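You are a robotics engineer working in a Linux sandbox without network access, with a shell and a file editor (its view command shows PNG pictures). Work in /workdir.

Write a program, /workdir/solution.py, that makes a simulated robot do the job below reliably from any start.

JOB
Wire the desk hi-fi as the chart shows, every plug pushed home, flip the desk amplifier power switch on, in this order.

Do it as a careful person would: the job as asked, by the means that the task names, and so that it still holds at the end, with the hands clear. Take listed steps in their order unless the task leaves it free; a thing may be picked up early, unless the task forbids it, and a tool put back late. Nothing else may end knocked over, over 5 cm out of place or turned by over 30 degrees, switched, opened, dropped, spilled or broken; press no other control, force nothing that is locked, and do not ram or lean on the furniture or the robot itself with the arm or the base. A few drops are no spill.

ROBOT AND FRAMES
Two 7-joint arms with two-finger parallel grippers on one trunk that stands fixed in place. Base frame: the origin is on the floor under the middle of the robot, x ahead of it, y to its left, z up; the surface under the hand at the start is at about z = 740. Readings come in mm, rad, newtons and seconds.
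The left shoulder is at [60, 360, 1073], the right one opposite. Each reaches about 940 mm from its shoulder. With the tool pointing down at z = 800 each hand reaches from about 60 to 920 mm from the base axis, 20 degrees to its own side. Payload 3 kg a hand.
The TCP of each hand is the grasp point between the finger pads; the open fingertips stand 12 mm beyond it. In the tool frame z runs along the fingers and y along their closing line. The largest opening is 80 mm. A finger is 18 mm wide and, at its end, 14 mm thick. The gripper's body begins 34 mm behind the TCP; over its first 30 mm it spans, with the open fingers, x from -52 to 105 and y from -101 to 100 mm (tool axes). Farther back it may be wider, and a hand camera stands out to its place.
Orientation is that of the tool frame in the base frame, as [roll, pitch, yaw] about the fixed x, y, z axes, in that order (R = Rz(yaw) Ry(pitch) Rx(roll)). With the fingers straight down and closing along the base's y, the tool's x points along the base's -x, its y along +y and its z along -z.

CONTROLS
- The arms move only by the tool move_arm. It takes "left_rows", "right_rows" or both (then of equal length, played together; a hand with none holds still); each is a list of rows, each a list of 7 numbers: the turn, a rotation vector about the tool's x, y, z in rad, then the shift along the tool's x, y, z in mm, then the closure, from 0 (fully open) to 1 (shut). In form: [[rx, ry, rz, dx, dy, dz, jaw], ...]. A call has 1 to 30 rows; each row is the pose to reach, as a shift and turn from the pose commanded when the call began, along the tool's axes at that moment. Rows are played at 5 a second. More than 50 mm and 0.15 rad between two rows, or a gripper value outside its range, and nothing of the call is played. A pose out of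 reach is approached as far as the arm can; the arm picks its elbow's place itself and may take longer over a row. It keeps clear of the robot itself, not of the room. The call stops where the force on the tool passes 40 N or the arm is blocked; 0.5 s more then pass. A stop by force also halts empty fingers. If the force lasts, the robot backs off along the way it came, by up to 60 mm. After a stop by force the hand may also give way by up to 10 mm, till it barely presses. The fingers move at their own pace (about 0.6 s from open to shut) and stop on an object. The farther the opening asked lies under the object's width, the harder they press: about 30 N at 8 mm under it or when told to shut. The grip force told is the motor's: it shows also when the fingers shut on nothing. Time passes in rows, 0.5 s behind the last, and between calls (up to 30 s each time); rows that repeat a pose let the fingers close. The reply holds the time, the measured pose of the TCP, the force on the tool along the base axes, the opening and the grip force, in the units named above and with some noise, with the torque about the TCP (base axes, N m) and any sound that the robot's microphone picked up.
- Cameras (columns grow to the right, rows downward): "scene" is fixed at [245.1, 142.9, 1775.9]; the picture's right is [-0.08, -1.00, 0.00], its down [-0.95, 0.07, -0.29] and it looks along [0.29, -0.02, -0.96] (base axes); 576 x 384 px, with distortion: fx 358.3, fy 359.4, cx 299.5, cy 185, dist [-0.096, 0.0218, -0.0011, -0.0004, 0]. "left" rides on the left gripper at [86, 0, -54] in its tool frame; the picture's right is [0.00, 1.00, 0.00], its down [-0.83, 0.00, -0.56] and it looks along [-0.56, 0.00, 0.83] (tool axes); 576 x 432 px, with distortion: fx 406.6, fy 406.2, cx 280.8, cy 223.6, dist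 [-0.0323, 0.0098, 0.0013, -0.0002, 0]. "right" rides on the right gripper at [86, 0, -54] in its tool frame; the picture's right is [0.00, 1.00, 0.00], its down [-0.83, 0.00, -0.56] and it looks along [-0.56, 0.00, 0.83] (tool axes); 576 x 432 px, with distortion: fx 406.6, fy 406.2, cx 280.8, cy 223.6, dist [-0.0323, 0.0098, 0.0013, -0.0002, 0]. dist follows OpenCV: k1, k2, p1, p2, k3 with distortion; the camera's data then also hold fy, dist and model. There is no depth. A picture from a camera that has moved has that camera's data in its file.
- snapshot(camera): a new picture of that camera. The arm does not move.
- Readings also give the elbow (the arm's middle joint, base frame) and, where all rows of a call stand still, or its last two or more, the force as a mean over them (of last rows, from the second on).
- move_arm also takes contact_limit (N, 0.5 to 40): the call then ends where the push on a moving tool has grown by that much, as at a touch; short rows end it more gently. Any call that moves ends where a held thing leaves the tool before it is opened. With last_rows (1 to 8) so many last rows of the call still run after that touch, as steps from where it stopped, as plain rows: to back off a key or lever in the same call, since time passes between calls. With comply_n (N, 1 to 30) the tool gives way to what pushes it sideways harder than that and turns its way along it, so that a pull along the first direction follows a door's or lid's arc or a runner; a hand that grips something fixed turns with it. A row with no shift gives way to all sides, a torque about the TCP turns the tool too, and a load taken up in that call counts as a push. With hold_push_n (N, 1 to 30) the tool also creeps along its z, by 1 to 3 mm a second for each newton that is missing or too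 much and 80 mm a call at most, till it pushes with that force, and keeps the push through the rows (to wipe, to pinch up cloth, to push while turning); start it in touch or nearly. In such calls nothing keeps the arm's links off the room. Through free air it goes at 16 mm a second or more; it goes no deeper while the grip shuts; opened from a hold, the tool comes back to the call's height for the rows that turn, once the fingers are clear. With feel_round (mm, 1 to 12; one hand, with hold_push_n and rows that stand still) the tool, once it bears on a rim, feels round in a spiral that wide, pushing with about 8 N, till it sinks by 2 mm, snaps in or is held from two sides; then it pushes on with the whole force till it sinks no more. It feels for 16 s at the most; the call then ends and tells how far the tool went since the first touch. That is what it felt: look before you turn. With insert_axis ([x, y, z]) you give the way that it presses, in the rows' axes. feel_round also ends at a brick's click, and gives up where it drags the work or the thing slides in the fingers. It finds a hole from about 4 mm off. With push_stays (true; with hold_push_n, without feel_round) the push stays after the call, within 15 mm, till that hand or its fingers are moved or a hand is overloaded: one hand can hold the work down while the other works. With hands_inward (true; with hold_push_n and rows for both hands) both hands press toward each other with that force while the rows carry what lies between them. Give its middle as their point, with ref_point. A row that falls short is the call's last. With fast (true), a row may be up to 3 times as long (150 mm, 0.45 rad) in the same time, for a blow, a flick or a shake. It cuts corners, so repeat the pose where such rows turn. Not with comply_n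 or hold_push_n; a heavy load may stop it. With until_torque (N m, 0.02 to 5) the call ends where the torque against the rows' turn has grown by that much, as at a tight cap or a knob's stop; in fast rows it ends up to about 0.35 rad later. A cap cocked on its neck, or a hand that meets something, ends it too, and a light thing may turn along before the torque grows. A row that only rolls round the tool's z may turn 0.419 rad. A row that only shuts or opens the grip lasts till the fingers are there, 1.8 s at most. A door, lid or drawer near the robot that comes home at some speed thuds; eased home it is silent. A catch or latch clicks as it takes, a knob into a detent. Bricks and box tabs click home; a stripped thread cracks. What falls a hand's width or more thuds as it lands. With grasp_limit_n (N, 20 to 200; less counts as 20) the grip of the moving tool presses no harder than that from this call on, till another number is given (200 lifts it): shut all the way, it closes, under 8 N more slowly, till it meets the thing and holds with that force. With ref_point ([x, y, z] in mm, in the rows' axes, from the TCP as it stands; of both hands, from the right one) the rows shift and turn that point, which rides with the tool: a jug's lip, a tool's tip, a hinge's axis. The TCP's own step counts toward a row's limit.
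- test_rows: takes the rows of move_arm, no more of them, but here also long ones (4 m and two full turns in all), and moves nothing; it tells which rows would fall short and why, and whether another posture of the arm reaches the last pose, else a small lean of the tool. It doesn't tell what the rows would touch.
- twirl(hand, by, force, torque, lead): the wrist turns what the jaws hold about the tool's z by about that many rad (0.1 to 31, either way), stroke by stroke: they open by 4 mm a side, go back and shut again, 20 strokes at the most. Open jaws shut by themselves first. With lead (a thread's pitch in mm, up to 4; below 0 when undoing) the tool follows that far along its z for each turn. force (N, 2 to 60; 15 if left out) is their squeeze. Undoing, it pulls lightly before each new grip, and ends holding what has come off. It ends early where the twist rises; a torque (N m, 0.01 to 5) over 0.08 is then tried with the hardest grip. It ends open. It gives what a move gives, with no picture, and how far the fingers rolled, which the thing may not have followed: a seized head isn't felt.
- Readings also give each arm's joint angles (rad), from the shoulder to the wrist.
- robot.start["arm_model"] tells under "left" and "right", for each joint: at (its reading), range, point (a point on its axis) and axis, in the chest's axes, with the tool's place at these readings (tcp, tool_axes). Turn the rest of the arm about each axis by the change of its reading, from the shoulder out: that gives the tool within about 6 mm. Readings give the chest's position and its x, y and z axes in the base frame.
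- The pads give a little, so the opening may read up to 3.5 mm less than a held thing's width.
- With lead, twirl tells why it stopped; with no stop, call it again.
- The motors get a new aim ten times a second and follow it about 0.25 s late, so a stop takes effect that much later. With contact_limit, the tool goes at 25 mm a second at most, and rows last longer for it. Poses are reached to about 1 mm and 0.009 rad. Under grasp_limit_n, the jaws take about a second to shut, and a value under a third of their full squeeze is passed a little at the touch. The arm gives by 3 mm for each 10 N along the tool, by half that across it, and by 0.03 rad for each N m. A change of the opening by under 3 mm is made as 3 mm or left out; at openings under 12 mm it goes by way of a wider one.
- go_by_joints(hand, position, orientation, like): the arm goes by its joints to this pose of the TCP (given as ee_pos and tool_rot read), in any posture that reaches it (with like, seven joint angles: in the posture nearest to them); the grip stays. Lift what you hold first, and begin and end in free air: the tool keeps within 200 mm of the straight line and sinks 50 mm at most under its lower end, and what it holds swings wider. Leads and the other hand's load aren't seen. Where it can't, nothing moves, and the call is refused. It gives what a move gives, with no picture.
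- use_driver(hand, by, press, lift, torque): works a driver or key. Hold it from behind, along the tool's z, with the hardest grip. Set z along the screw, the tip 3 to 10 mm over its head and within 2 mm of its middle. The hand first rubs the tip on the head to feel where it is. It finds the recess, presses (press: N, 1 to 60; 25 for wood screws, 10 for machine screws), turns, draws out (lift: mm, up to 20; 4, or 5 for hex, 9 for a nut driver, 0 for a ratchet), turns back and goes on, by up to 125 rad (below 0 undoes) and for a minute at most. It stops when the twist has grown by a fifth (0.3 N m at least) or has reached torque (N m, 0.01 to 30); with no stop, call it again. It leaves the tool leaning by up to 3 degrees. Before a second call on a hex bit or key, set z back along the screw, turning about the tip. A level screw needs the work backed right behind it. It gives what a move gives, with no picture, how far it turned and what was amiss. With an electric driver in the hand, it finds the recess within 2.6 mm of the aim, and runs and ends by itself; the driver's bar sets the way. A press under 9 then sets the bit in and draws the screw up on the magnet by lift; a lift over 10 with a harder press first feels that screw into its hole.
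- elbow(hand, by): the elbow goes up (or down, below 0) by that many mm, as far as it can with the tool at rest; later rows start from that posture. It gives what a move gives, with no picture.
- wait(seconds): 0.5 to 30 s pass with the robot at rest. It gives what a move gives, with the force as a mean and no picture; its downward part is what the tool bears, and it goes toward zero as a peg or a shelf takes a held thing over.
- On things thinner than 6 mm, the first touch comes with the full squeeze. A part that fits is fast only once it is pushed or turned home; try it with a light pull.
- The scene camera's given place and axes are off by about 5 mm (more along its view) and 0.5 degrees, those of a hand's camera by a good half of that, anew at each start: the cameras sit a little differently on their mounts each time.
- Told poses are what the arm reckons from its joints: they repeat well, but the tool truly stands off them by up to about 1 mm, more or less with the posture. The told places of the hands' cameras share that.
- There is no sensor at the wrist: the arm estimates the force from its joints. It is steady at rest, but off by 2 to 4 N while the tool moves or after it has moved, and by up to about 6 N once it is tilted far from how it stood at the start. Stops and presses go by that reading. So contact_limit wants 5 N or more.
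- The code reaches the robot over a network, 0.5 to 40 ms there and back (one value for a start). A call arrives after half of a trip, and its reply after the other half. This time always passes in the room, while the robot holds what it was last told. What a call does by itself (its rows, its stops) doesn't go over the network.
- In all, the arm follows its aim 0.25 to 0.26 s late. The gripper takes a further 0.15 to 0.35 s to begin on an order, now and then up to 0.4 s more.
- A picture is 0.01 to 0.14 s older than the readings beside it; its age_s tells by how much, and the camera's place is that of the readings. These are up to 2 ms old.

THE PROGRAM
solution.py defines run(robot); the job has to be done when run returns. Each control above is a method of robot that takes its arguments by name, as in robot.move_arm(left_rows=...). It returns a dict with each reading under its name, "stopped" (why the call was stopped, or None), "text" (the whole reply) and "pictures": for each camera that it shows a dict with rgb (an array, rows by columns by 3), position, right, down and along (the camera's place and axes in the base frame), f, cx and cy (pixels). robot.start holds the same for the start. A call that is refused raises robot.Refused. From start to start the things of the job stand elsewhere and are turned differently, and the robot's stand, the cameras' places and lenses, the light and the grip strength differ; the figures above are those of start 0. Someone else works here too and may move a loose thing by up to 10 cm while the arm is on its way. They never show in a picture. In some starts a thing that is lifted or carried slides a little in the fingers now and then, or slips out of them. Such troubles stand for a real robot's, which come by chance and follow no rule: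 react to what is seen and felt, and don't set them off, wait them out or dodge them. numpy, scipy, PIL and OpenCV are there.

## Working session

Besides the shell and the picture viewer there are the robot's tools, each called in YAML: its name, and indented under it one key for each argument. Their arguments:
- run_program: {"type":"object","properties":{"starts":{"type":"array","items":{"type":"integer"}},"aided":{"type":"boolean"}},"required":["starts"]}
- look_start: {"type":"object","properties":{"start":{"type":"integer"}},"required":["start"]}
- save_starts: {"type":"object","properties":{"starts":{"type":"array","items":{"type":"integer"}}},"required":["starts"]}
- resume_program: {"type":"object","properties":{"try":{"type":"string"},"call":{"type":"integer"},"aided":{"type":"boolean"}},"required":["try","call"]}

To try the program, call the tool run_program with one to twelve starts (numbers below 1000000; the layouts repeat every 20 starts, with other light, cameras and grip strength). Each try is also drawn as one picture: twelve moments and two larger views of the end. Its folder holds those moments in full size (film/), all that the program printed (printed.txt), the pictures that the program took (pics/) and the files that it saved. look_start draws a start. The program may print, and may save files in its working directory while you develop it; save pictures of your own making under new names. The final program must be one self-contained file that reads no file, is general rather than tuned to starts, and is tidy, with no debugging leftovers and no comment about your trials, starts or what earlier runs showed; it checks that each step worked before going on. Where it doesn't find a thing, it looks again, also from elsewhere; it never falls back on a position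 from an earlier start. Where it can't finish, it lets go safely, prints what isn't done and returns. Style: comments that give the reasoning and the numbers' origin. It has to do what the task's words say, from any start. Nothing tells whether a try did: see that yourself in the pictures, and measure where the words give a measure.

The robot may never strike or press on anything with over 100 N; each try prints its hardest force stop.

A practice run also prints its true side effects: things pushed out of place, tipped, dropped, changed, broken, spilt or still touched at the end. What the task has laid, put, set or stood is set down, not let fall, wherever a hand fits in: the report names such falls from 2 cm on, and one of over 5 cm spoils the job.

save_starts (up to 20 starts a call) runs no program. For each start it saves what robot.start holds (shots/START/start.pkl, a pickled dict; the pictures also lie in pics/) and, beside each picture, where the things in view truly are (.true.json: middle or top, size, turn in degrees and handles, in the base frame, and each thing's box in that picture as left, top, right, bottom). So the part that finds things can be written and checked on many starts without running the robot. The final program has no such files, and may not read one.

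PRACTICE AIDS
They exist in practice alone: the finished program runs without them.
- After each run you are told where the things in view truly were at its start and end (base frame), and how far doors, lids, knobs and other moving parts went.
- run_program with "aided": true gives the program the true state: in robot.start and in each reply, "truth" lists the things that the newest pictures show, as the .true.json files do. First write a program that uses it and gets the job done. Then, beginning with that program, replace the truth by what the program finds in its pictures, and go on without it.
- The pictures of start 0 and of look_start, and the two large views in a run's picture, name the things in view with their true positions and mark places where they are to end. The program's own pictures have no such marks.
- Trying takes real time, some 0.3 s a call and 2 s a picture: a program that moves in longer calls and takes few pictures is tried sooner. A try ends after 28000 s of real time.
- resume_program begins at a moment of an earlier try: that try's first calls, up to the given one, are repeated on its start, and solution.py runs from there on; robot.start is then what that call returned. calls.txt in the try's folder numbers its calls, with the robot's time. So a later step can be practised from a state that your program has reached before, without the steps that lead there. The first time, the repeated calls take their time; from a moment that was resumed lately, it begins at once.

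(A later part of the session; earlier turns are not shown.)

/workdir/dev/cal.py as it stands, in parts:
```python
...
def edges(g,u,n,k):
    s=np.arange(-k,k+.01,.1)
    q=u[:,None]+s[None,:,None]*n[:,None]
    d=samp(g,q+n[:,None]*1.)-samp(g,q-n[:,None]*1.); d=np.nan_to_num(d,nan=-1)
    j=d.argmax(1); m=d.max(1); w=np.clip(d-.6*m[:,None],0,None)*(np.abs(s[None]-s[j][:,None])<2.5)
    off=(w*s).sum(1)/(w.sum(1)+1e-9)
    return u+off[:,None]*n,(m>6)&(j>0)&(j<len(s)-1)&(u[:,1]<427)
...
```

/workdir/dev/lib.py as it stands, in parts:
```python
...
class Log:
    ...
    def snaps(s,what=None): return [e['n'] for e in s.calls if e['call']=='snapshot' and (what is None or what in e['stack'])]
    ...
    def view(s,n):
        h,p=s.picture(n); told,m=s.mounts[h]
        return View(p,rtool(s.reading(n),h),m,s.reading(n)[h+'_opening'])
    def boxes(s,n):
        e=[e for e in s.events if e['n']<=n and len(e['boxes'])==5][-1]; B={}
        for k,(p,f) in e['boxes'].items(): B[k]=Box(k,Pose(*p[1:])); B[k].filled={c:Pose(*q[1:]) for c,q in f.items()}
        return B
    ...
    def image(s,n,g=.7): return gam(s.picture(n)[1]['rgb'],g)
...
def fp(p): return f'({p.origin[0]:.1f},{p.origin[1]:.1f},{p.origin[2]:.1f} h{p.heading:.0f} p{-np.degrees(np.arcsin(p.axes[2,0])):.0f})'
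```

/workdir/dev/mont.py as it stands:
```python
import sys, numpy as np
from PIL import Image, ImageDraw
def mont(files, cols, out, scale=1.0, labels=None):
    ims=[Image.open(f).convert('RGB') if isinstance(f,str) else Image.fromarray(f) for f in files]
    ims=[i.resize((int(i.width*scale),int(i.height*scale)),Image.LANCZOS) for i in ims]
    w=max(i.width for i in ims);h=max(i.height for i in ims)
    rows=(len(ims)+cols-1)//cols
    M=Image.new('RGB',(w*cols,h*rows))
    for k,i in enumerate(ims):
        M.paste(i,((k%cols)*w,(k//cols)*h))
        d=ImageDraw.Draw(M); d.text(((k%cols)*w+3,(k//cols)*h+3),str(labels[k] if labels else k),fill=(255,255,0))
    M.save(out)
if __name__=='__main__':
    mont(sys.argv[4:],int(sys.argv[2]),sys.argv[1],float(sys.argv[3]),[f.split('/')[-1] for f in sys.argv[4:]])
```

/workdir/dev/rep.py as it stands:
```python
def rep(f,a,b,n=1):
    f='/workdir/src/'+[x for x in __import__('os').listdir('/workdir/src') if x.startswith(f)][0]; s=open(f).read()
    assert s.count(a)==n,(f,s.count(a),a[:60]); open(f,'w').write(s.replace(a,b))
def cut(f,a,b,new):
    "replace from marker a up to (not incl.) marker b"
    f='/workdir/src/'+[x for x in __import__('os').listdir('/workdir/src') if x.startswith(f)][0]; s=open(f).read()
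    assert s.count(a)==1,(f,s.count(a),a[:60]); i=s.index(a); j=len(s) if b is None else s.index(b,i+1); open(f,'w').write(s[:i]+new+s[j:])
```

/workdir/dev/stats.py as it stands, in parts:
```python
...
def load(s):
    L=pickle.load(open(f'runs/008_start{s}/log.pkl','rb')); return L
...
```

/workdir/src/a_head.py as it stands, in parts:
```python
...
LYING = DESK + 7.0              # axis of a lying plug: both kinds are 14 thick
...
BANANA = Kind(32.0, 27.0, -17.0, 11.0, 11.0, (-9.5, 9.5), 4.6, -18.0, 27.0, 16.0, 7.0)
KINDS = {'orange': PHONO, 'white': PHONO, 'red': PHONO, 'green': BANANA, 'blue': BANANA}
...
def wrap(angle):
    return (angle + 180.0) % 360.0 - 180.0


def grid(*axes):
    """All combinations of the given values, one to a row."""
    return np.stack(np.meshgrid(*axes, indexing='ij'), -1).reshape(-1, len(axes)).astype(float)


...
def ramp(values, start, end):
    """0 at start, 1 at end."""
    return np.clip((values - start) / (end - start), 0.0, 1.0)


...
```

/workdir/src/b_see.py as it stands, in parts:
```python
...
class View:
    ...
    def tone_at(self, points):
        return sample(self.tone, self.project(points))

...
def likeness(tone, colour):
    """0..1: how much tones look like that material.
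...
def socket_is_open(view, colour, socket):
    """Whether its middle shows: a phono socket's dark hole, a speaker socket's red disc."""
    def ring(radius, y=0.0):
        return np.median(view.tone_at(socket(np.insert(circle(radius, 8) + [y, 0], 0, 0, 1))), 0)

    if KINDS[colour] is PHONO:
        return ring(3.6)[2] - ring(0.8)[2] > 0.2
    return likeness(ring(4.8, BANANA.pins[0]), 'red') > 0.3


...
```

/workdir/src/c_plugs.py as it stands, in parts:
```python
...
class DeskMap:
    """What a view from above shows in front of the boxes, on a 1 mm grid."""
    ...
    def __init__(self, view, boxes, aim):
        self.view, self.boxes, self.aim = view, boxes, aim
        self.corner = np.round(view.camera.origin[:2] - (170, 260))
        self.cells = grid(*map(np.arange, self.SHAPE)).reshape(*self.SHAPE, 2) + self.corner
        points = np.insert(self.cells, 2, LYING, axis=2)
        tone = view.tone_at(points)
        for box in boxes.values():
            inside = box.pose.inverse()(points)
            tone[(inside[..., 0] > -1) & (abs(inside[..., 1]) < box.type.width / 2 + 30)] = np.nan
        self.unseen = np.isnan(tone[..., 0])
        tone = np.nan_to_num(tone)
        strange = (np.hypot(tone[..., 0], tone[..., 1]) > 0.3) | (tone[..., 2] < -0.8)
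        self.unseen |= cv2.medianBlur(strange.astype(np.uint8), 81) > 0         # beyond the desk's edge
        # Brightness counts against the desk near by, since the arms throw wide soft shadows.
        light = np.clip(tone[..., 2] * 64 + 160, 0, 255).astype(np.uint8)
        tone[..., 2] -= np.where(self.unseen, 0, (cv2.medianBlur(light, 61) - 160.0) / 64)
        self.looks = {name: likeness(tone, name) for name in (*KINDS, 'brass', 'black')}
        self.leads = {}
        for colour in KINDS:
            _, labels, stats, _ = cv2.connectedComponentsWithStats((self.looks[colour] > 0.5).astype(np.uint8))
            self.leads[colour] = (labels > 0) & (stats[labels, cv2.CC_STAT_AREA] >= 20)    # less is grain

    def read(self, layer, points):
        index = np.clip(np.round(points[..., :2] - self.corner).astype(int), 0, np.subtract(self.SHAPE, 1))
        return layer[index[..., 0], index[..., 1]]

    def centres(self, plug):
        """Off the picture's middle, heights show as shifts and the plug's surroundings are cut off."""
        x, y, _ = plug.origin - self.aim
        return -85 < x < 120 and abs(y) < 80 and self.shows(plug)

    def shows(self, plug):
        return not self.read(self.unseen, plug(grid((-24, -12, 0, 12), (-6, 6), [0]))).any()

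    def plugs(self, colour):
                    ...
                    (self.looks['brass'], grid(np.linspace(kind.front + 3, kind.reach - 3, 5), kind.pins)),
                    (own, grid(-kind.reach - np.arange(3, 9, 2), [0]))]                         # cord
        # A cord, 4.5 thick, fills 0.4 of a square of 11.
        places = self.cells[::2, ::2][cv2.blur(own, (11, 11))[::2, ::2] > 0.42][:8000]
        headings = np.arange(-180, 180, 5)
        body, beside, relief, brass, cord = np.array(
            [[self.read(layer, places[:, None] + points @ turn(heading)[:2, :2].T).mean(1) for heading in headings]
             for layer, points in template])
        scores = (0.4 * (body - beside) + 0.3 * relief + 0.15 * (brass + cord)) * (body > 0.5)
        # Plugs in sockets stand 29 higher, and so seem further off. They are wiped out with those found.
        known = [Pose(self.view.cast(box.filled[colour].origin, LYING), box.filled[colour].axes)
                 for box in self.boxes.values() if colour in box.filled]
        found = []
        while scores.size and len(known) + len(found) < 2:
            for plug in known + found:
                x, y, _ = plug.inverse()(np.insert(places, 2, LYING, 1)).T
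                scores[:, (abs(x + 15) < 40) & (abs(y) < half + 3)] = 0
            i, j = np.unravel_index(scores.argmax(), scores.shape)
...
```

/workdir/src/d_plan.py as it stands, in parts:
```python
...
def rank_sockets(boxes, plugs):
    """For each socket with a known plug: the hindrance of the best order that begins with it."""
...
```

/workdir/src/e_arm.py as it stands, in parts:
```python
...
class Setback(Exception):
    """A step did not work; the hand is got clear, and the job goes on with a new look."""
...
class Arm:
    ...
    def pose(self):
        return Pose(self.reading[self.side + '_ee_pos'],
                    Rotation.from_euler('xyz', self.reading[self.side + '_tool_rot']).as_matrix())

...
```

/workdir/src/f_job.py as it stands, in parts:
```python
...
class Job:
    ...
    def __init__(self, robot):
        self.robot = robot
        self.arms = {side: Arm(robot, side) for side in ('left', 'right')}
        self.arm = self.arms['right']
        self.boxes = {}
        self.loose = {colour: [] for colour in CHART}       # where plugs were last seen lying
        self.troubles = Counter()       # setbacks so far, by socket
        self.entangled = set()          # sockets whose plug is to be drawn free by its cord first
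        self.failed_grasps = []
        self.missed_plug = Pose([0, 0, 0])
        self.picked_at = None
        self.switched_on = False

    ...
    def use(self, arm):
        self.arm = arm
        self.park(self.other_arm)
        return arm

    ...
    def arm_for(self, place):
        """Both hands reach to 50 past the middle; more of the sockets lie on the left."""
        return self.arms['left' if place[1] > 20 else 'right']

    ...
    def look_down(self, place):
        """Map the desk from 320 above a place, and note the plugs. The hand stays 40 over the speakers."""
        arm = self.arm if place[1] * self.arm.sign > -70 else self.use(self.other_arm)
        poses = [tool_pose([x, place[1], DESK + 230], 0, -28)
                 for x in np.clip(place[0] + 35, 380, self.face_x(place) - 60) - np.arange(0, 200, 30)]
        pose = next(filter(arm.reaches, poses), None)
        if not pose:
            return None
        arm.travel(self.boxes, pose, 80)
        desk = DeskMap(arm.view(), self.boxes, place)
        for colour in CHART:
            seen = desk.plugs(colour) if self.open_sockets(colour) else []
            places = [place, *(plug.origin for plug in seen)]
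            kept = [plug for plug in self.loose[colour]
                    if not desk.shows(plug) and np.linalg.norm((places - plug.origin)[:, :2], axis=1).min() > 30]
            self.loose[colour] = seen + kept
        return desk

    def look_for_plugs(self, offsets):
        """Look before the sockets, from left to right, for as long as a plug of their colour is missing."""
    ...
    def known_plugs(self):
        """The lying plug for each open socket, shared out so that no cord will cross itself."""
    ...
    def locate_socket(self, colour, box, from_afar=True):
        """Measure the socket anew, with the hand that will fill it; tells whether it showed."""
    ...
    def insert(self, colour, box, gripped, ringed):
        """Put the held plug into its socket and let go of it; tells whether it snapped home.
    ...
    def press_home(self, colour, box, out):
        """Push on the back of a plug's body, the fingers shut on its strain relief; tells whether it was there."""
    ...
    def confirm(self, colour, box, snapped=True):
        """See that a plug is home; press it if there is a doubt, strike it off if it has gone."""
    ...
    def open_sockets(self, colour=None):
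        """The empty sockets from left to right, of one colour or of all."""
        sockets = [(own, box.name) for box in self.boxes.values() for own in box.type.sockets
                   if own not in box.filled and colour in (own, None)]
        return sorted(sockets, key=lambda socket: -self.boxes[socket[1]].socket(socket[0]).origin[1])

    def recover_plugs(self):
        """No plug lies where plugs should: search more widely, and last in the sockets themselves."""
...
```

```bash
cd /workdir; sed -n 260,500p src/f_job.py; cat dev/m_full.py dev/build.py dev/rep.py dev/lib.py; ls runs dev /tmp/*.py /tmp/*.sh
```

```text
        """The plug's pose in the fingers, seen before its socket against the desk; None if hidden.

        The plug points down here, its tip still some 10 over the cords that hang from sockets.
        """
        arm, socket = self.arm, box.socket(colour)
        x = min(socket.origin[0], self.face_x(socket.origin) + 10) - 100
        arm.travel(self.boxes, tool_pose([x, socket.origin[1] + aside, HOVER + 12], socket.heading, -12))
        view = arm.view()
        plug = fit_held_plug(view, colour, view.tool @ held)
        return plug and view.tool.inverse() @ plug

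    def feel_in(self, kind, home, inward, beyond):
        """Bring the held plug's pin into its hole and push, to `beyond` past home at most.

        Tells whether it went in, and whether it snapped home. If it did not go in, the hand backs off.
        """
        def gap():
            return (home.origin - arm.pose.origin) @ inward

        arm = self.arm
        arm.travel(self.boxes, home.shifted(-(kind.pin + 22) * inward))
        arm.carry(home.shifted(-(kind.pin + 8) * inward))
        free = arm.force
        arm.move(home.shifted(beyond * inward), step=1.5, touch=6.0)
        # A socket grips the last 0.7 of a pin, so a touch at its full length is one on the rim.
        on_rim = gap() > 0.95 * kind.pin
        snapped = not on_rim and arm.push(inward, gap() + beyond, free)
        if not snapped and gap() > 0.6 * kind.pin:
            sank = arm.play(arm.rows(arm.pose, [arm.pose] * 10), hold_push_n=10, feel_round=4,
                            insert_axis=(inward @ arm.pose.axes).tolist())
            snapped = arm.push(inward, min(gap() + beyond, np.inf if sank else 7), free)
        if snapped or beyond < 0 and gap() + beyond < 2:
            return True, snapped
        # A plug that withstands a light pull is in its socket, if not yet home.
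        return arm.move(arm.pose.shifted(-25 * inward), step=2.5, touch=7.0), False

    def insert(self, colour, box, gripped, ringed):
        """Put the held plug into its socket and let go of it; tells whether it snapped home.

        Within the ring of another lead it goes straight there, so as not to lift that ring.
        """
        arm, kind = self.arm, KINDS[colour]
        for go, (aside, rise) in enumerate(((0, 0), (15, -2), (-15, 2))):
            if go:      # a failed push may have shifted the box
                self.locate_socket(colour, box, False)
            held = self.measure_hold(colour, box, gripped, aside) if go or not ringed else None
            if arm.opening < kind.width - 4:
                arm.load = ()
                raise Setback(f'the {colour} plug slipped out of the fingers')
            if not held and go:     # at first it may only be a cord lying across that hides it
                raise Setback(f'the {colour} plug has turned in the fingers')
            held, seat = held or gripped, box.seat(colour)
            arm.load = [held(part) for part in plug_parts(kind)]
            home, inward = seat @ held.inverse(), seat.axes[:, 0]
            room = clearance(self.boxes, home(hand_points(arm.opening)))
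            if room < -kind.spare or home(HAND_HULL)[:, 2].min() < DESK + 15:
                raise Setback(f'the {colour} plug sits too askew in the fingers')
            # The face's distance is the least sure of all measures, to about 5. If the hand would
            # meet the box first, it stops short, and the plug is pressed home afterwards.
            entered, snapped = self.feel_in(kind, home.shifted(rise * UP), inward, 5 if room > 0.5 else room - 1.5)
            if entered:
                self.let_go(colour, box, seat)
                return snapped
        raise Setback(f'the {colour} plug did not find its socket')

    def let_go(self, colour, box, seat):
        arm = self.arm
        box.filled[colour] = seat
        arm.release()
        arm.move(arm.pose.shifted(-4 * seat.axes[:, 0] + 30 * UP), step=15.0)

    def press_home(self, colour, box, out):
        """Push on the back of a plug's body, the fingers shut on its strain relief; tells whether it was there."""
        arm, kind, seat = self.arm, KINDS[colour], box.filled[colour]
        # The fingers' leading corners are 13 ahead of the TCP and 7 to 8 under it; a loose plug droops.
        tool = tool_pose(seat([kind.rear - out - 13 - 3, 0, 5.5]), seat.heading, kind.tilt)
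        arm.travel(self.boxes, tool.shifted(30 * UP), 24)
        if arm.lower(tool) > 4:
            raise Setback(f'the fingers met something above the {colour} plug')
        arm.grip(0)
        found = arm.opening > 2
        if found:
            arm.push(seat.axes[:, 0], max(out, 0) + 7, arm.force)
        self.let_go(colour, box, seat)
        return found

    def confirm(self, colour, box, snapped=True):
        """See that a plug is home; press it if there is a doubt, strike it off if it has gone."""
        for presses in range(3):
            out = self.sticks_out(colour, box)
            # The look is good for 4; a hidden plug is trusted once it has been pressed.
            if out is not None and (out < 4.5 and (snapped or presses) or presses and np.isnan(out)):
                return
            if out is None or not self.press_home(colour, box, np.nan_to_num(out, nan=2.0)) and np.isnan(out):
                del box.filled[colour]
                raise Setback(f'the {colour} plug is not in the {box.name}')
        raise Setback(f'the {colour} plug does not go home in the {box.name}')

    def connect(self, desk, colour, plug, box, grasp):
        """Take a plug to its socket, or to a free spot if it does not sit firmly enough for that."""
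        if grasp.firm and not self.locate_socket(colour, box):
            raise Setback(f'the {colour} socket of the {box.name} does not show')
        held, deep = self.take(colour, plug, grasp)
        if grasp.firm and deep:
            ringed = is_ringed(hanging_cords(self.boxes, filled_sockets(self.boxes)), plug.origin)
            self.lift(SOCKET_HEIGHT + 8 if ringed else HOVER, grasp.covered)
            self.confirm(colour, box, self.insert(colour, box, held, ringed))
        else:
            self.lift(HOVER, grasp.covered)
            spots = [spot @ held.inverse() for spot in free_spots(desk, colour, plug, box.seat(colour))[:10]]
            self.set_down(next(filter(self.arm.reaches, spots), self.picked_at))

    # -- the steps in their order --------------------------------------------------------

    def open_sockets(self, colour=None):
        """The empty sockets from left to right, of one colour or of all."""
        sockets = [(own, box.name) for box in self.boxes.values() for own in box.type.sockets
                   if own not in box.filled and colour in (own, None)]
        return sorted(sockets, key=lambda socket: -self.boxes[socket[1]].socket(socket[0]).origin[1])

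    def recover_plugs(self):
        """No plug lies where plugs should: search more widely, and last in the sockets themselves."""
        self.look_for_plugs([(-130, 0), (-260, 0), (-130, -160), (-130, 160), (-280, -190), (-280, 190)])
        if not self.known_plugs():
            colour, name = min(self.open_sockets(), key=lambda socket: self.troubles[socket])
            self.troubles[colour, name] += 1
            box = self.boxes[name]
            self.use(self.arm_for(box.socket(colour).origin))
            box.filled[colour] = box.seat(colour)
            self.confirm(colour, box, False)

    def wire_next(self):
        """Fill the socket that least hinders the rest; if no plug lies free, move one to where it will."""
        self.look_for_plugs([(-150, -80)])
        desk, put_off = None, Counter()
        for _ in range(20):
            plugs = self.known_plugs()
            if not plugs:
                return self.recover_plugs()
            costs = rank_sockets(self.boxes, plugs)
            socket = min(costs, key=lambda key: costs[key] + 0.4 * self.troubles[key] + 1.5 * put_off[key])
            colour, box, plug = socket[0], self.boxes[socket[1]], plugs[socket]
            seat = box.seat(colour).origin
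            if not (desk and desk.centres(plug)):
                self.use(self.arm_for(seat))
                desk = self.look_down(plug.origin)
                continue
            self.use(self.arm_for(seat))
            grasp = self.choose_grasp(desk, colour, plug, box)
            stuck = (not grasp or socket in self.entangled
                     or is_trapped(hanging_cords(self.boxes, filled_sockets(self.boxes)), plug.origin, seat))
            put_off[socket] += 1
            if (stuck or not grasp.firm) and put_off[socket] == 1:
                continue
            try:
                self.entangled.discard(socket)
                if stuck and self.drag(desk, colour, plug, box):
                    return
                if grasp:
                    return self.connect(desk, colour, plug, box, grasp)
            except Setback as trouble:
                self.troubles[socket] += 1
                if not stuck and (isinstance(trouble, Snag) or self.troubles[socket] % 3 == 0):
                    self.entangled.add(socket)
                raise
        raise Setback('no plug can be got at')

    def check_wiring(self):
        """Look at every plug once more: a later cord may have pulled at it."""
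        for box in sorted(self.boxes.values(), key=lambda box: -box.pose.origin[1]):
            for colour in sorted(box.filled, key=lambda colour: -box.type.sockets[colour]):
                self.use(self.arm_for(box.socket(colour).origin))
                self.confirm(colour, box)

    def lamp_is_lit(self):
        """Lit, the pilot lamp's 95 mm2 outshine the desk; unlit, all round it is darker by 0.5."""
        amplifier = self.boxes['amplifier'].pose
        view = self.look_at_socket(amplifier @ Pose(SWITCH_PIVOT - [20, 0, 0]))
        around = amplifier(LAMP + grid(np.arange(-10, 11), np.arange(-10, 11), [0]))
        return (view.tone_at(around)[:, 2] > 0.1).sum() > 30

    def flip_switch(self):
        """Push the lever away with the back of a shut finger, till it clicks.

        The hand is turned a quarter, so that its width does not meet the right speaker.
        """
        amplifier = self.boxes['amplifier'].pose
        pivot, inward = amplifier(SWITCH_PIVOT), amplifier.axes[:, 0]
        arm = self.use(self.arm_for(pivot))
        if not self.lamp_is_lit():
            # The fingertips pass 8 over the pivot and meet the lever with the TCP 20 before it.
            start = tool_pose(pivot - 27 * inward + 20.5 * UP, amplifier.heading - 90, 0)
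            arm.travel(self.boxes, start.shifted(-40 * inward + 15 * UP), 0)
            arm.move(start, step=15.0)
            arm.push(inward, 25, arm.force)
            arm.move(start.shifted(-20 * inward + 15 * UP), step=15.0)
            if not self.lamp_is_lit():
                raise Setback('the pilot lamp has not come on')
        self.switched_on = True

    def step(self):
        if len(self.boxes) < len(BOX_TYPES):
            self.survey([name for name in BOX_TYPES if name not in self.boxes])
            for arm in self.arms.values():
                self.calibrate(arm)
        elif self.open_sockets():
            self.wire_next()
        else:
            self.check_wiring()
            self.flip_switch()

    def attempt(self, action, *arguments):
        try:
            action(*arguments)
            return True
        except (Setback, self.robot.Refused) as trouble:
            print('Setback:', trouble)
            return False

    def run(self):
        setbacks = 0
        for _ in range(60):     # twelve steps would do; the rest is for moving plugs and new tries
            if self.switched_on or setbacks >= 20:
                break
            if not self.attempt(self.step):
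                setbacks += 1
                self.attempt(self.get_clear)
        for arm in self.arms.values():
            self.attempt(self.park, arm)
        for colour, name in self.open_sockets():
            print(f'Not done: the {colour} plug is not in the {name}.')
        print('Wired and switched on.' if self.switched_on else 'Not done: the amplifier is not switched on.')


def run(robot):
    Job(robot).run()
def MAIN(job):
    setbacks=0
    for _ in range(30):
        if job.switched_on or setbacks>=6: break
        if not job.attempt(job.step): setbacks+=1; job.attempt(job.get_clear)
    for arm in job.arms.values(): job.attempt(job.park,arm)
    print('ON' if job.switched_on else ['NOT DONE']+job.open_sockets())
import sys,glob
src=''.join(open(f).read() for f in sorted(glob.glob('/workdir/src/[a-z]_*.py')))
if len(sys.argv)>1 and sys.argv[1]=='final': out=src
else:
    main=open(sys.argv[1]).read() if len(sys.argv)>1 else 'def MAIN(job): job.run()\n'
    out=src+"\n\nQUIET=('look_down','look_at_socket','locate_socket','calibrate','survey','lift','let_go','confirm','connect','insert','check_wiring','wire_next','look_for_plugs')\nTRACED=QUIET+('choose_grasp','take','set_down','measure_hold','feel_in','sticks_out','flip_switch','press_home','lamp_is_lit','get_clear','drag','recover_plugs')\n"+main+open('/workdir/dev/wrap.py').read()
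compile(out,'solution.py','exec'); open('/workdir/solution.py','w').write(out); print(len(src.split('\n')),'lines')
def rep(f,a,b,n=1):
    f='/workdir/src/'+[x for x in __import__('os').listdir('/workdir/src') if x.startswith(f)][0]; s=open(f).read()
    assert s.count(a)==n,(f,s.count(a),a[:60]); open(f,'w').write(s.replace(a,b))
def cut(f,a,b,new):
    "replace from marker a up to (not incl.) marker b"
    f='/workdir/src/'+[x for x in __import__('os').listdir('/workdir/src') if x.startswith(f)][0]; s=open(f).read()
    assert s.count(a)==1,(f,s.count(a),a[:60]); i=s.index(a); j=len(s) if b is None else s.index(b,i+1); open(f,'w').write(s[:i]+new+s[j:])
import sys, glob, pickle, json, re
sys.path.insert(0,'/workdir/dev')
exec(compile(''.join(open(f).read() for f in sorted(glob.glob('/workdir/src/[a-z]_*.py'))),'SRC','exec'))
from mont import mont
_A=np.arcsin(.5627)
NOM=Pose([86,0,-54],np.array([[0,1,0],[-np.cos(_A),0,-np.sin(_A)],[-np.sin(_A),0,np.cos(_A)]]).T)
def rtool(r,h): return Pose(r[h+'_ee_pos'],Rotation.from_euler('xyz',r[h+'_tool_rot']).as_matrix())
TN={'amplifier':'desk amplifier','converter':'desk converter','player':'desk disc player','left speaker':'left desk speaker','right speaker':'right desk speaker'}
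def true_boxes(things):
    T={t['name']:t for t in things}; out={}
    for n,k in TN.items():
        if k in T:
            h=T[k]['yaw']+90; o=np.array(T[k]['centre'])-75*ahead(h); o[2]=SOCKET_HEIGHT; out[n]=Pose(o,turn(h))
    sw=T.get('desk amplifier power switch')
    if sw and 'amplifier' not in out:
        h=np.degrees(np.arctan2(-sw['axis'][0],sw['axis'][1])); out['amplifier']=Pose(np.array(sw['pivot'])-turn(h)@SWITCH_PIVOT,turn(h))
    return out
def gam(im,g=.7): return (255*(np.nan_to_num(im).clip(0,255)/255.)**g).astype(np.uint8)
class Log:
    def __init__(s,run):
        s.dir=sorted(glob.glob(f'/workdir/runs/{run}'))[-1]; L=pickle.load(open(s.dir+'/log.pkl','rb'))
        s.calls=[e for e in L if 'call' in e]; s.events=[e for e in L if 'event' in e]
        s.mounts={h:[Pose(*m[1:]) for m in ms] for h,ms in s.events[-1]['mounts'].items()}
    def reading(s,n,key='left_ee_pos'):
        while key not in s.calls[n]: n-=1
        return s.calls[n]
    def snaps(s,what=None): return [e['n'] for e in s.calls if e['call']=='snapshot' and (what is None or what in e['stack'])]
    def picture(s,n):
        (h,p),=s.calls[n]['pictures'].items(); return h,{**p,'rgb':cv2.imdecode(p['rgb'],1)}
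    def view(s,n):
        h,p=s.picture(n); told,m=s.mounts[h]
        return View(p,rtool(s.reading(n),h),m,s.reading(n)[h+'_opening'])
    def boxes(s,n):
        e=[e for e in s.events if e['n']<=n and len(e['boxes'])==5][-1]; B={}
        for k,(p,f) in e['boxes'].items(): B[k]=Box(k,Pose(*p[1:])); B[k].filled={c:Pose(*q[1:]) for c,q in f.items()}
        return B
    def plugs(s,n,colour=''):
        return [(t['name'].split()[0],Pose(t['centre'],turn(t['yaw']+90,90-t['tilt']))) for t in s.calls[n].get('truth',[]) if 'plug' in t['name'] and t['name'].startswith(colour)]
    def image(s,n,g=.7): return gam(s.picture(n)[1]['rgb'],g)
def unp(x): return Pose(*x[1:]) if isinstance(x,tuple) and x[0]=='pose' else x
def draw(im,v,colour,pose,col=(0,255,255),k=1):
    P=plug_outline(v,KINDS[colour],pose)[0]
    for q in v.project(pose(P)): cv2.circle(im,tuple(((q+.5)*k-.5).round().astype(int).tolist()),0 if k==1 else 1,col,-1)
def fp(p): return f'({p.origin[0]:.1f},{p.origin[1]:.1f},{p.origin[2]:.1f} h{p.heading:.0f} p{-np.degrees(np.arcsin(p.axes[2,0])):.0f})'
/tmp/a.py
/tmp/b.py
/tmp/c.py
/tmp/det.py
/tmp/e.py
/tmp/h.py
/tmp/ik.py
/tmp/ins.py
/tmp/j.py
/tmp/l.py
/tmp/lay.py
/tmp/ld.py
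/tmp/q.py
/tmp/q6.py
/tmp/r.py
/tmp/rims.py
/tmp/s.py
/tmp/t.sh

dev:
ba.py
base.py
build.py
cal.pkl
cal.py
geo.py
lib.py
m_flip.py
m_full.py
m_sw.py
mont.py
obs.pkl
rep.py
stats.py
wrap.py

runs:
002_start1
003_start0
004_start0
005_start0
005_start13
005_start15
006_start0
007_start0
008_start101
008_start102
008_start103
008_start104
008_start105
008_start106
008_start107
008_start108
008_start109
008_start110
009_start10
009_start4
010_start0
010_start10
010_start13
011_start0
011_start10
011_start13
011_start15
011_start4
011_start7
012_start0
012_start4
013_start13
014_start1
014_start11
014_start13
014_start15
014_start17
014_start18
014_start19
014_start3
014_start4
014_start6
014_start7
014_start8
```

```bash
cd /workdir; cat > /tmp/edge.py <<'E'
import sys; sys.path.insert(0,'/workdir/dev')
from lib import *
ims=[]
for st in (1,3,4,6,7,8,11,13,15,17,18,19):
    L=Log(f'014_start{st}')
    ns=L.snaps('look_down'); out=[]
    for n in ns[:6]:
        v=L.view(n); corner=np.round(v.camera.origin[:2]-(170,260))
        cells=grid(*map(np.arange,(360,520))).reshape(360,520,2)+corner
        tone=v.tone_at(np.insert(cells,2,LYING,axis=2)); un=np.isnan(tone[...,0]); tone=np.nan_to_num(tone)
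        strange=(np.hypot(tone[...,0],tone[...,1])>0.3)|(tone[...,2]<-0.8)
        votes=cv2.blur(np.where(un,0,strange-0.5),(121,1)); cs=np.cumsum(votes,0)
        e=cs.argmax(0); ok=cs.max(0)>3
        out.append('-' if ok.sum()<50 else f'y{corner[1]+260:.0f}:{np.percentile(e[ok],10)+corner[0]:.0f}..{np.percentile(e[ok],90)+corner[0]:.0f}')
    B=L.boxes(ns[0])
    tr=[t for t in L.calls[0].get('truth',[]) if 'plug' in t['name']]
    print(st,'face',round(B['amplifier'].pose.origin[0]),round(B['amplifier'].pose.heading),out)
    T=json.load(open(glob.glob(f'/workdir/shots/{st}/pics/*scene*.true.json')[0]))
    T=T if isinstance(T,list) else T.get('things',T)
    print('    ',[(t['name'].split()[0],round(t['centre'][0]),round(t['centre'][1])) for t in T if 'plug' in t['name'] and t['centre'][0]<B['amplifier'].pose.origin[0]-150])
E
python3 /tmp/edge.py
```

```text
1 face 586 -6 ['y470:306..307', 'y152:306..307', 'y-147:307..308', '-', '-', 'y204:305..306']
     [('white', 403, 204)]
3 face 642 0 ['y272:359..360', 'y-49:359..360', 'y-271:358..360', '-', '-', '-']
     [('green', 485, -264)]
4 face 600 0 ['y316:307..313', 'y0:306..316', 'y-301:305..306', '-', 'y138:307..318', '-']
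     [('white', 449, 140), ('red', 447, -56)]
6 face 692 0 ['y369:406..407', '-', 'y-175:408..409', '-', '-', '-']
     [('orange', 509, 234), ('blue', 460, -156)]
7 face 644 0 ['y314:354..359', 'y131:356..357', 'y-47:357..357', 'y-302:355..357', '-', '-']
     [('orange', 490, 185)]
8 face 680 0 ['y292:405..406', '-', 'y-349:408..409', 'y330:401..407', '-', '-']
     [('orange', 514, 222), ('blue', 529, 333)]
11 face 624 0 ['y418:357..357', 'y228:357..357', 'y51:357..358', 'y-206:357..358', '-', 'y287:357..357']
     []
13 face 800 2 ['y361:508..508', 'y179:508..508', 'y1:507..507', '-', 'y393:507..508', 'y89:508..508']
     [('orange', 635, 252), ('blue', 623, 404)]
15 face 628 0 ['y420:358..359', 'y234:358..359', 'y51:358..359', 'y-209:358..359', '-', 'y436:357..358']
     [('blue', 446, -128)]
17 face 706 0 ['y371:407..408', 'y44:407..408', '-', '-', '-', '-']
     [('orange', 522, 319), ('orange', 545, 222), ('blue', 470, 404)]
18 face 734 -2 ['y413:458..459', '-', 'y57:459..459', 'y-208:458..459', '-', 'y469:458..458']
     [('blue', 487, -126)]
19 face 752 0 ['y315:457..458', 'y-2:457..458', '-', '-', 'y28:457..459', 'y-198:455..457']
     [('orange', 576, 270), ('orange', 600, 173), ('white', 601, 119), ('white', 596, 28), ('blue', 533, -197), ('green', 570, -362)]
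```

```bash
cd /workdir; cat > /tmp/p1.py <<'E'
exec(open('/workdir/dev/rep.py').read())
rep('c',"""        strange = (np.hypot(tone[..., 0], tone[..., 1]) > 0.3) | (tone[..., 2] < -0.8)
        self.unseen |= cv2.medianBlur(strange.astype(np.uint8), 81) > 0         # beyond the desk's edge
""","""        # The desk's front edge parts strips that are mostly unlike the desk from those that are like it.
        strange = (np.hypot(tone[..., 0], tone[..., 1]) > 0.3) | (tone[..., 2] < -0.8)
        votes = np.cumsum(cv2.blur(np.where(self.unseen, 0, strange - 0.5), (161, 1)), 0)
        self.unseen |= np.arange(self.SHAPE[0])[:, None] < votes.argmax(0)
        clear = votes.max(0) > 4
        self.edge = self.corner[0] + np.median(votes.argmax(0)[clear]) if clear.sum() > 200 else None
""")
rep('c',"* (body > 0.5)\n","* (body > 0.5) * (body - beside > 0.3)\n")
rep('b',"    return likeness(ring(4.8, BANANA.pins[0]), 'red') > 0.3\n","    return ring(4.8, BANANA.pins[0])[0] > 0.35\n")
rep('f',"        self.troubles = Counter()       # setbacks so far, by socket\n","        self.edge = -np.inf             # x of the desk's front edge, once it has been seen\n        self.troubles = Counter()       # setbacks so far, by socket\n")
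rep('f',"        desk = DeskMap(arm.view(), self.boxes, place)\n","        desk = DeskMap(arm.view(), self.boxes, place)\n        self.edge = desk.edge or self.edge\n")
rep('f',"        found = arm.opening > 2\n","        found = arm.opening > 0.4\n")
rep('f',"""            # The look is good for 4; a hidden plug is trusted once it has been pressed.
            if out is not None and (out < 4.5 and (snapped or presses) or presses and np.isnan(out)):
                return
            if out is None or not self.press_home(colour, box, np.nan_to_num(out, nan=2.0)) and np.isnan(out):
""","""            # The look is good for 4; a plug that is hidden or seems too deep is trusted once it has been pressed.
            if out is not None and (snapped and abs(out) < 4.5 or presses and not out > 4.5):
                return
            if out is None or not self.press_home(colour, box, out if out > -4.5 else 2.0):
""")
cut('f',"    def recover_plugs(self):","            self.use(self.arm_for(seat))\n            grasp =",'''    def recover_plugs(self):
        """No plug lies where plugs should: search more widely, and last in the sockets themselves."""
        self.look_for_plugs([(-130, 0), (-260, 0), (-130, -160), (-130, 160), (-280, -190), (-280, 190)])
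        if self.known_plugs():
            return
        colour, name = min(self.open_sockets(), key=lambda socket: self.troubles[socket])
        self.troubles[colour, name] += 1
        box = self.boxes[name]
        self.use(self.arm_for(box.socket(colour).origin))
        if self.locate_socket(colour, box, False):
            raise Setback(f'no {colour} plug is to be seen')
        box.filled[colour] = box.seat(colour)
        self.confirm(colour, box, False)

    def wire_next(self):
        """Fill the socket that least hinders the rest; if no plug lies free, move one to where it will."""
        def in_view(key):
            return bool(desk and desk.centres(plugs[key]))

        def cost(key):
            # The long blue cord can hang over the desk's edge, and a nudge then sends it all to the floor.
            urgency = 3 * (key[0] == 'blue') * ramp(plugs[key].origin[0] - self.edge, 140, 50)
            # Each look changes the costs a little, so a plug in view is favoured more with every look.
            return (hindrances[key] - urgency + 0.4 * self.troubles[key] + 1.5 * put_off[key]
                    + 0.15 * (1 + looks[key]) * (not in_view(key)))

        self.look_for_plugs([(-150, -80), (-250, -80)])
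        desk, put_off, looks = None, Counter(), Counter()
        for _ in range(30):
            plugs = self.known_plugs()
            if not plugs:
                return self.recover_plugs()
            hindrances = rank_sockets(self.boxes, plugs)
            socket = min(plugs, key=cost)
            colour, box, plug = socket[0], self.boxes[socket[1]], plugs[socket]
            seat = box.seat(colour).origin
            if not in_view(socket):
                looks[socket] += 1
                self.use(self.arm_for(seat))
                desk = self.look_down(plug.origin)
                continue
''')
E
python3 /tmp/p1.py; sed -n '/def wire_next/,/def check_wiring/p' src/f_job.py; cat /tmp/det.py; cat /tmp/t.sh; cat /tmp/s.py; cat dev/wrap.py
```

```text
    def wire_next(self):
        """Fill the socket that least hinders the rest; if no plug lies free, move one to where it will."""
        def in_view(key):
            return bool(desk and desk.centres(plugs[key]))

        def cost(key):
            # The long blue cord can hang over the desk's edge, and a nudge then sends it all to the floor.
            urgency = 3 * (key[0] == 'blue') * ramp(plugs[key].origin[0] - self.edge, 140, 50)
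            # Each look changes the costs a little, so a plug in view is favoured more with every look.
            return (hindrances[key] - urgency + 0.4 * self.troubles[key] + 1.5 * put_off[key]
                    + 0.15 * (1 + looks[key]) * (not in_view(key)))

        self.look_for_plugs([(-150, -80), (-250, -80)])
        desk, put_off, looks = None, Counter(), Counter()
        for _ in range(30):
            plugs = self.known_plugs()
            if not plugs:
                return self.recover_plugs()
            hindrances = rank_sockets(self.boxes, plugs)
            socket = min(plugs, key=cost)
            colour, box, plug = socket[0], self.boxes[socket[1]], plugs[socket]
            seat = box.seat(colour).origin
            if not in_view(socket):
                looks[socket] += 1
                self.use(self.arm_for(seat))
                desk = self.look_down(plug.origin)
                continue
            self.use(self.arm_for(seat))
            grasp = self.choose_grasp(desk, colour, plug, box)
            stuck = (not grasp or socket in self.entangled
                     or is_trapped(hanging_cords(self.boxes, filled_sockets(self.boxes)), plug.origin, seat))
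            put_off[socket] += 1
            if (stuck or not grasp.firm) and put_off[socket] == 1:
                continue
            try:
                self.entangled.discard(socket)
                if stuck and self.drag(desk, colour, plug, box):
                    return
                if grasp:
                    return self.connect(desk, colour, plug, box, grasp)
            except Setback as trouble:
                self.troubles[socket] += 1
                if not stuck and (isinstance(trouble, Snag) or self.troubles[socket] % 3 == 0):
                    self.entangled.add(socket)
                raise
        raise Setback('no plug can be got at')

    def check_wiring(self):
exec(open('/workdir/dev/lib.py').read())
import time
from multiprocessing import Pool
def one(r):
    L=Log(r[5:]); out=[]; tot=0; prev=None; t0=time.time(); k=0
    for n in L.snaps('look_down'):
        B=L.boxes(n); v=L.view(n)
        key=(tuple(v.camera.origin.round(-1)),str([fp(p) for _,p in L.plugs(n)]))
        if key==prev: continue
        prev=key; d=DeskMap(v,B); k+=1
        for c in KINDS:
            T=[p for _,p in L.plugs(n,c)]; S=d.plugs(c)
            for t in T:
                if t.origin[2]>765 or not d.shows(t): continue
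                tot+=1
                if not any(np.linalg.norm((s.origin-t.origin)[:2])<8 and abs(wrap(s.heading-t.heading))<20 for s in S): out.append(f'{r[9:]} {n} miss {c} {fp(t)} off{(t.origin-v.camera.origin)[:2].round()}')
            for s in S:
                if s.dbg[0]<.6: out.append(f'{r[9:]} {n} low {c} {fp(s)} {s.dbg}')
                if c=='white' and any(np.linalg.norm((s.origin-v.cast(t.origin,747))[:2])<12 for t in T if t.origin[2]>765): continue
                if not any(np.linalg.norm((s.origin-t.origin)[:2])<12 for t in T if t.origin[2]<765): out.append(f'{r[9:]} {n} FALSE {c} {fp(s)} {s.dbg} off{(s.origin-v.camera.origin)[:2].round()} {[fp(t) for t in T if np.linalg.norm((s.origin-t.origin)[:2])<40]}')
    return out,tot,(time.time()-t0)/max(k,1)
R=[r for p in sys.argv[1:] for r in sorted(glob.glob('runs/'+p+'*'))]
for out,tot,t in Pool(2).map(one,R):
    print(tot,len(out),round(t,2)); print('\n'.join(out[:9]))
#!/bin/bash
# compact trace
cd /workdir
sed -e 's/; the commanded pose.*$//' -e 's/stopped in row [0-9]* (\(.\)[a-z]* hand)/\1/' -e 's/,747.0//g' -e 's/ p-\?0)/)/g' -e 's/\.[0-9]\([,) ]\)/\1/g' -e 's/the force on the tool changed by as much as was asked/touch/' -e 's/, / /g' runs/$1/trace.txt | grep -v -e " connect " -e " wire_next " -e " insert " -e get_clear -e "None \['heard: snap" -e "feel_in'\] .: touch" | sed -E -e 's/^(#[0-9-]+ take) .* (->|!!)/\1 \2/' -e 's/^(#[0-9-]+ (measure_hold|feel_in)) .* (->|!!)/\1 \3/' -e 's/ choose_grasp \./ CG/' -e 's/sticks_out [a-z ]*->/out/' -e 's/measure_hold/mh/' -e 's/^ +//' -e 's/^#([0-9]+)-[0-9]+/#\1/'| cut -c1-130 | awk '{if ($0 ~ / CG /) printf "\n"; printf "%s | ", $0}'; echo
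import sys
exec(open('/workdir/dev/lib.py').read())
L=Log(sys.argv[1]); a,b=int(sys.argv[2]),int(sys.argv[3])
N=[n for n in L.snaps() if a<=n<=b]
if len(sys.argv)>4: N=[n for n in N if any(w in L.calls[n]['stack'] for w in sys.argv[4].split(','))]
mont([L.image(n)[::-1,::-1].copy() for n in N],3,'view/a.png',0.8 if len(N)<=9 else .66,[f"{n} {L.calls[n]['stack'][-1]}" for n in N])


# ======== development wrapper ========
import pickle as _pk, time as _tm, traceback as _tb, functools as _ft
_LOG=[]; _OUT=open('trace.txt','w'); _STATE={}
def _say(*a): print(*a,file=_OUT,flush=True)
def _fmt(x):
    if isinstance(x,Pose): return f'P({x.origin[0]:.1f},{x.origin[1]:.1f},{x.origin[2]:.1f} h{x.heading:.0f} p{-np.degrees(np.arcsin(x.axes[2,0])):.0f})'
    if isinstance(x,Box): return x.name
    if isinstance(x,Grasp): return f'G(c{x.cost:.0f} {_fmt(x.tool)} o{x.opening:.0f} {"F" if x.firm else "loose"}{" cov" if x.covered else ""})'
    if isinstance(x,(tuple,list)): return '['+' '.join(_fmt(y) for y in x[:4])+']'
    if isinstance(x,(float,np.floating)): return f'{x:.1f}'
    if isinstance(x,np.ndarray): return str(x.round(1)) if x.size<5 else '.'
    if isinstance(x,(str,int,bool,np.bool_,type(None))): return str(x)
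    return '.'
class _Robot:
    def __init__(s,r): s.r=r; s.start=r.start; s.Refused=r.Refused; s.n=0; s.truth={}
    def __getattr__(s,name):
        def call(**k):
            out=getattr(s.r,name)(**k); s.n+=1
            e={a:b for a,b in out.items() if a!='pictures'}; e['call']=name; e['n']=s.n; e['stack']=list(_STACK)
            e['pictures']={c:{a:(cv2.imencode('.png',b)[1] if a=='rgb' else b) for a,b in p.items()} for c,p in out.get('pictures',{}).items()}
            e['args']={a:b for a,b in k.items() if 'rows' not in a}
            _LOG.append(e)
            if name!='test_rows' and (out.get('stopped') or 'heard' in out['text']):
                extra=[l for l in out['text'].split('\n') if l.startswith(('heard','the '))]
                _say(f'   #{s.n} {_STACK[-1:]} {str(out.get("stopped"))[:150]} {extra}')
            elif name=='test_rows' and not out['text'].startswith('every'): _say(f'   #{s.n} reach: {out["text"][:110]}')
            return out
        return call
_STACK=[]
def _trace(owner,name,quiet=False):
    f=getattr(owner,name)
    @_ft.wraps(f)
    def g(self,*a,**k):
        _STACK.append(name); n0=_STATE['r'].n
        try: out=f(self,*a,**k)
        except Setback as e: _say(f'#{n0}-{_STATE["r"].n} {name} {" ".join(_fmt(x) for x in a)} !! {e}'); raise
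        finally: _STACK.pop()
        if not quiet: _say(f'#{n0}-{_STATE["r"].n} {name} {" ".join(_fmt(x) for x in a)} -> {_fmt(out)}')
        _LOG.append({'event':name,'n':_STATE['r'].n,'args':[_plain(x) for x in a],'out':_plain(out),'side':_STATE['job'].arm.side,
                     'boxes':{n:(_plain(b.pose),{c:_plain(p) for c,p in b.filled.items()}) for n,b in _STATE['job'].boxes.items()},
                     'loose':{c:[_plain(p) for p in l] for c,l in _STATE['job'].loose.items()},'mounts':{n:(_plain(x.told_mount),_plain(x.mount)) for n,x in _STATE['job'].arms.items()}})
        return out
    setattr(owner,name,g)
def _plain(x):
    if isinstance(x,Pose): return ('pose',x.origin,x.axes)
    if isinstance(x,Box): return x.name
    if isinstance(x,(tuple,list)): return [_plain(y) for y in x]
    return x if isinstance(x,(float,int,str,bool,np.ndarray,np.generic)) else None
for _n in TRACED:
    if hasattr(Job,_n): _trace(Job,_n,_n in QUIET)
_push0=Arm.push
def _push(self,inward,way,free):
    n0=_STATE['r'].n; _STACK.append('push')
    try: out=_push0(self,inward,way,free)
    finally: _STACK.pop()
    F=[round(float((free-np.array(e[self.side+'_ft_force']))@inward)) for e in _LOG if 'call' in e and e['n']>=n0 and self.side+'_ft_force' in e]
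    _say(f'   push {F} {out}'); return out
Arm.push=_push
def run(robot):
    r=_STATE['r']=_Robot(robot); t0=_tm.time()
    _LOG.append({'call':'start','n':0,'stack':[],**{a:b for a,b in robot.start.items() if a!='pictures'},'pictures':{}})
    try:
        job=_STATE['job']=Job(r)
        MAIN(job)
    except Exception: print(_tb.format_exc()[-1500:]); _say(_tb.format_exc())
    finally:
        _pk.dump(_LOG,open('log.pkl','wb'))
        print('calls',r.n,'robot time',max(e.get('time',0) for e in _LOG),'real',round(_tm.time()-t0))
```

```bash
cd /workdir; sed -i 's/(-250, -80)\])/(-260, -80)])/' src/f_job.py; cat > /tmp/det.py <<'E'
exec(open('/workdir/dev/lib.py').read())
import time
from multiprocessing import Pool
def one(r):
    L=Log(r[5:]); out=[]; tot=0; prev=None; t0=time.time(); k=0; edges=[]
    for n in L.snaps('look_down'):
        B=L.boxes(n); v=L.view(n)
        key=(tuple(v.camera.origin.round(-1)),str([fp(p) for _,p in L.plugs(n)]))
        if key==prev: continue
        prev=key; d=DeskMap(v,B,np.zeros(3)); k+=1
        if d.edge: edges.append(round(d.edge))
        for c in KINDS:
            if sum(c in b.filled for b in B.values())==2: continue
            T=[p for _,p in L.plugs(n,c)]; S=d.plugs(c)
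            for t in T:
                if t.origin[2]>765 or t.origin[2]<730 or not d.shows(t): continue
                tot+=1
                if not any(np.linalg.norm((s.origin-t.origin)[:2])<8 and abs(wrap(s.heading-t.heading))<20 for s in S): out.append(f'{r[9:]} {n} miss {c} {fp(t)} off{(t.origin-v.camera.origin)[:2].round()}')
            for s in S:
                if not any(np.linalg.norm((s.origin-t.origin)[:2])<12 for t in T if t.origin[2]<765): out.append(f'{r[9:]} {n} FALSE {c} {fp(s)} off{(s.origin-v.camera.origin)[:2].round()} {[fp(t) for t in T if np.linalg.norm((s.origin-t.origin)[:2])<40]}')
    return r,out,tot,(time.time()-t0)/max(k,1),(min(edges),max(edges)) if edges else None
R=[r for p in sys.argv[1:] for r in sorted(glob.glob('runs/'+p+'*'))]
for r,out,tot,t,e in Pool(2).map(one,R):
    print(r,tot,len(out),round(t,2),e); 
    if out: print('\n'.join(out[:5]))
E
timeout 550 python3 /tmp/det.py 014
```

```text
runs/014_start1 42 0 0.31 (306, 308)
runs/014_start11 62 0 0.29 (357, 358)
runs/014_start13 94 0 0.4 (507, 508)
runs/014_start15 438 0 0.33 (358, 358)
runs/014_start17 91 0 0.29 (406, 409)
runs/014_start18 115 3 0.18 (456, 459)
start18 241 FALSE blue (496.3,-116.7,747.0 h81 p-0) off[-117.   52.] ['(487.0,-126.0,747.0 h-55 p0)']
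start18 265 FALSE blue (497.5,-116.7,747.0 h78 p-0) off[-116.   51.] ['(487.0,-126.0,747.0 h-55 p0)']
start18 271 FALSE blue (497.6,-117.2,747.0 h78 p-0) off[-116.   51.] ['(487.0,-126.0,747.0 h-55 p0)']
runs/014_start19 376 2 0.53 (452, 458)
start19 364 miss blue (533.0,-196.0,747.0 h-15 p1) off[204.  25.]
start19 364 FALSE blue (517.0,-197.0,747.0 h-155 p0) off[188.  24.] ['(533.0,-196.0,747.0 h-15 p1)']
runs/014_start3 70 0 0.33 (359, 359)
runs/014_start4 43 0 0.32 (307, 313)
runs/014_start6 57 2 0.26 (403, 410)
start6 229 miss orange (586.0,98.0,749.0 h-48 p16) off[203. -93.]
start6 320 miss orange (586.0,98.0,749.0 h-48 p16) off[188.   1.]
runs/014_start7 61 0 0.28 (355, 357)
runs/014_start8 323 19 0.62 (405, 409)
start8 126 FALSE white (415.0,203.0,747.0 h-100 p0) off[ -98. -126.] []
start8 137 miss white (548.0,-88.0,747.0 h-67 p0) off[  28. -209.]
start8 153 miss white (548.0,-88.0,747.0 h-67 p0) off[  28. -208.]
start8 169 miss white (548.0,-88.0,747.0 h-67 p0) off[  29. -209.]
start8 169 FALSE white (413.0,113.0,747.0 h90 p-0) off[-106.   -8.] []
```

```bash
cd /workdir; cat > /tmp/v.py <<'E'
import sys
exec(open('/workdir/dev/lib.py').read())
I=[];N=[]
for a in sys.argv[1:]:
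    r,n=a.split(':'); L=Log(r); I.append(L.image(int(n))[::-1,::-1].copy()); N.append(a)
mont(I,min(3,len(I)),'view/a.png',1.0,N)
E
python3 /tmp/v.py 014_start18:241 014_start8:126 014_start8:169
```

```text
(no output)
```

View /workdir/view/a.png

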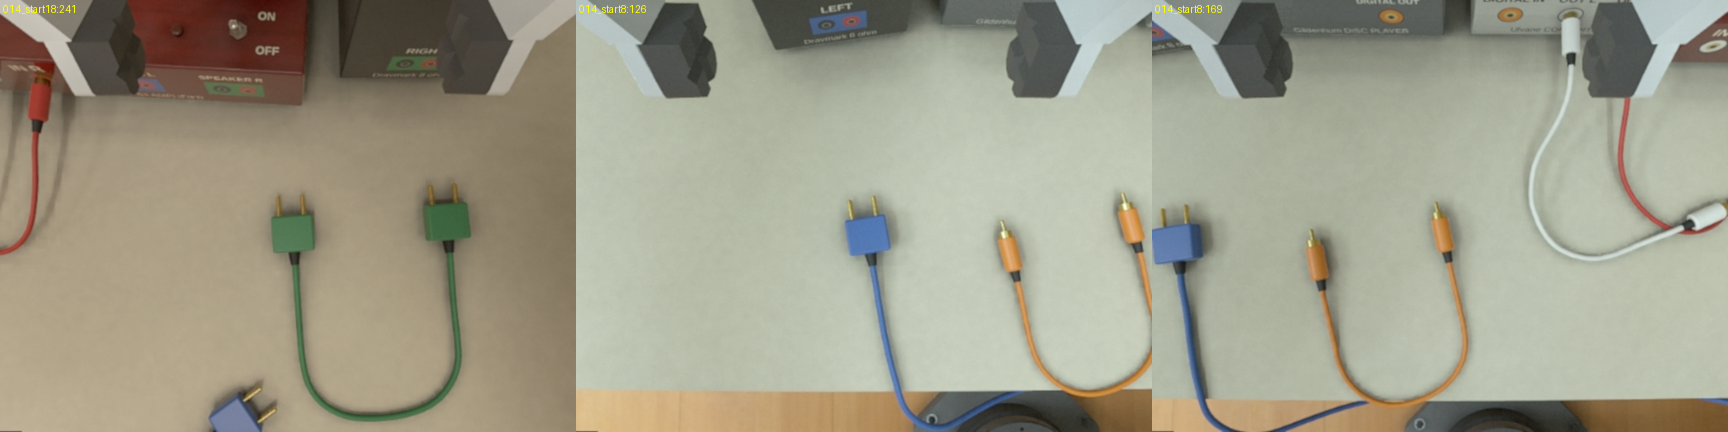

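```bash
cd /workdir; cat > /tmp/p2.py <<'E'
exec(open('/workdir/dev/rep.py').read())
rep('c',"""        clear = votes.max(0) > 4
""","""        tone[self.unseen] = 0
        clear = votes.max(0) > 4
""")
E
python3 /tmp/p2.py; timeout 550 python3 /tmp/det.py 014_start8 014_start18 014_start6; python3 dev/build.py dev/m_full.py
```

```text
runs/014_start8 323 23 0.59 (405, 409)
start8 12 FALSE white (416.0,112.0,747.0 h100 p-0) off[ -96. -180.] []
start8 126 FALSE white (415.0,203.0,747.0 h-100 p0) off[ -98. -126.] []
start8 137 miss white (548.0,-88.0,747.0 h-67 p0) off[  28. -209.]
start8 145 FALSE white (414.0,109.0,747.0 h85 p-0) off[-106.  -12.] []
start8 153 miss white (548.0,-88.0,747.0 h-67 p0) off[  28. -208.]
runs/014_start18 115 3 0.18 (456, 459)
start18 241 FALSE blue (496.3,-116.7,747.0 h81 p-0) off[-117.   52.] ['(487.0,-126.0,747.0 h-55 p0)']
start18 265 FALSE blue (497.5,-116.7,747.0 h78 p-0) off[-116.   51.] ['(487.0,-126.0,747.0 h-55 p0)']
start18 271 FALSE blue (497.6,-117.2,747.0 h78 p-0) off[-116.   51.] ['(487.0,-126.0,747.0 h-55 p0)']
runs/014_start6 57 1 0.13 (403, 410)
start6 229 miss orange (586.0,98.0,749.0 h-48 p16) off[203. -93.]
1612 lines
```

```bash
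cd /workdir; cat > /tmp/w.py <<'E'
import sys
exec(open('/workdir/dev/lib.py').read())
I=[]
for a in sys.argv[2:]:
    r,n=a.split(':'); L=Log(r); n=int(n); d=DeskMap(L.view(n),L.boxes(n),np.zeros(3))
    im=np.dstack([d.looks[sys.argv[1]]*255,d.looks['black']*255,d.looks['brass']*255]).astype(np.uint8); im[d.unseen]=60
    I.append(im[::-1,::-1].copy())
mont(I,3,'view/a.png',1.0,sys.argv[2:])
E
python3 /tmp/w.py white 014_start8:12 014_start8:126 014_start8:145
```

```text
(no output)
```

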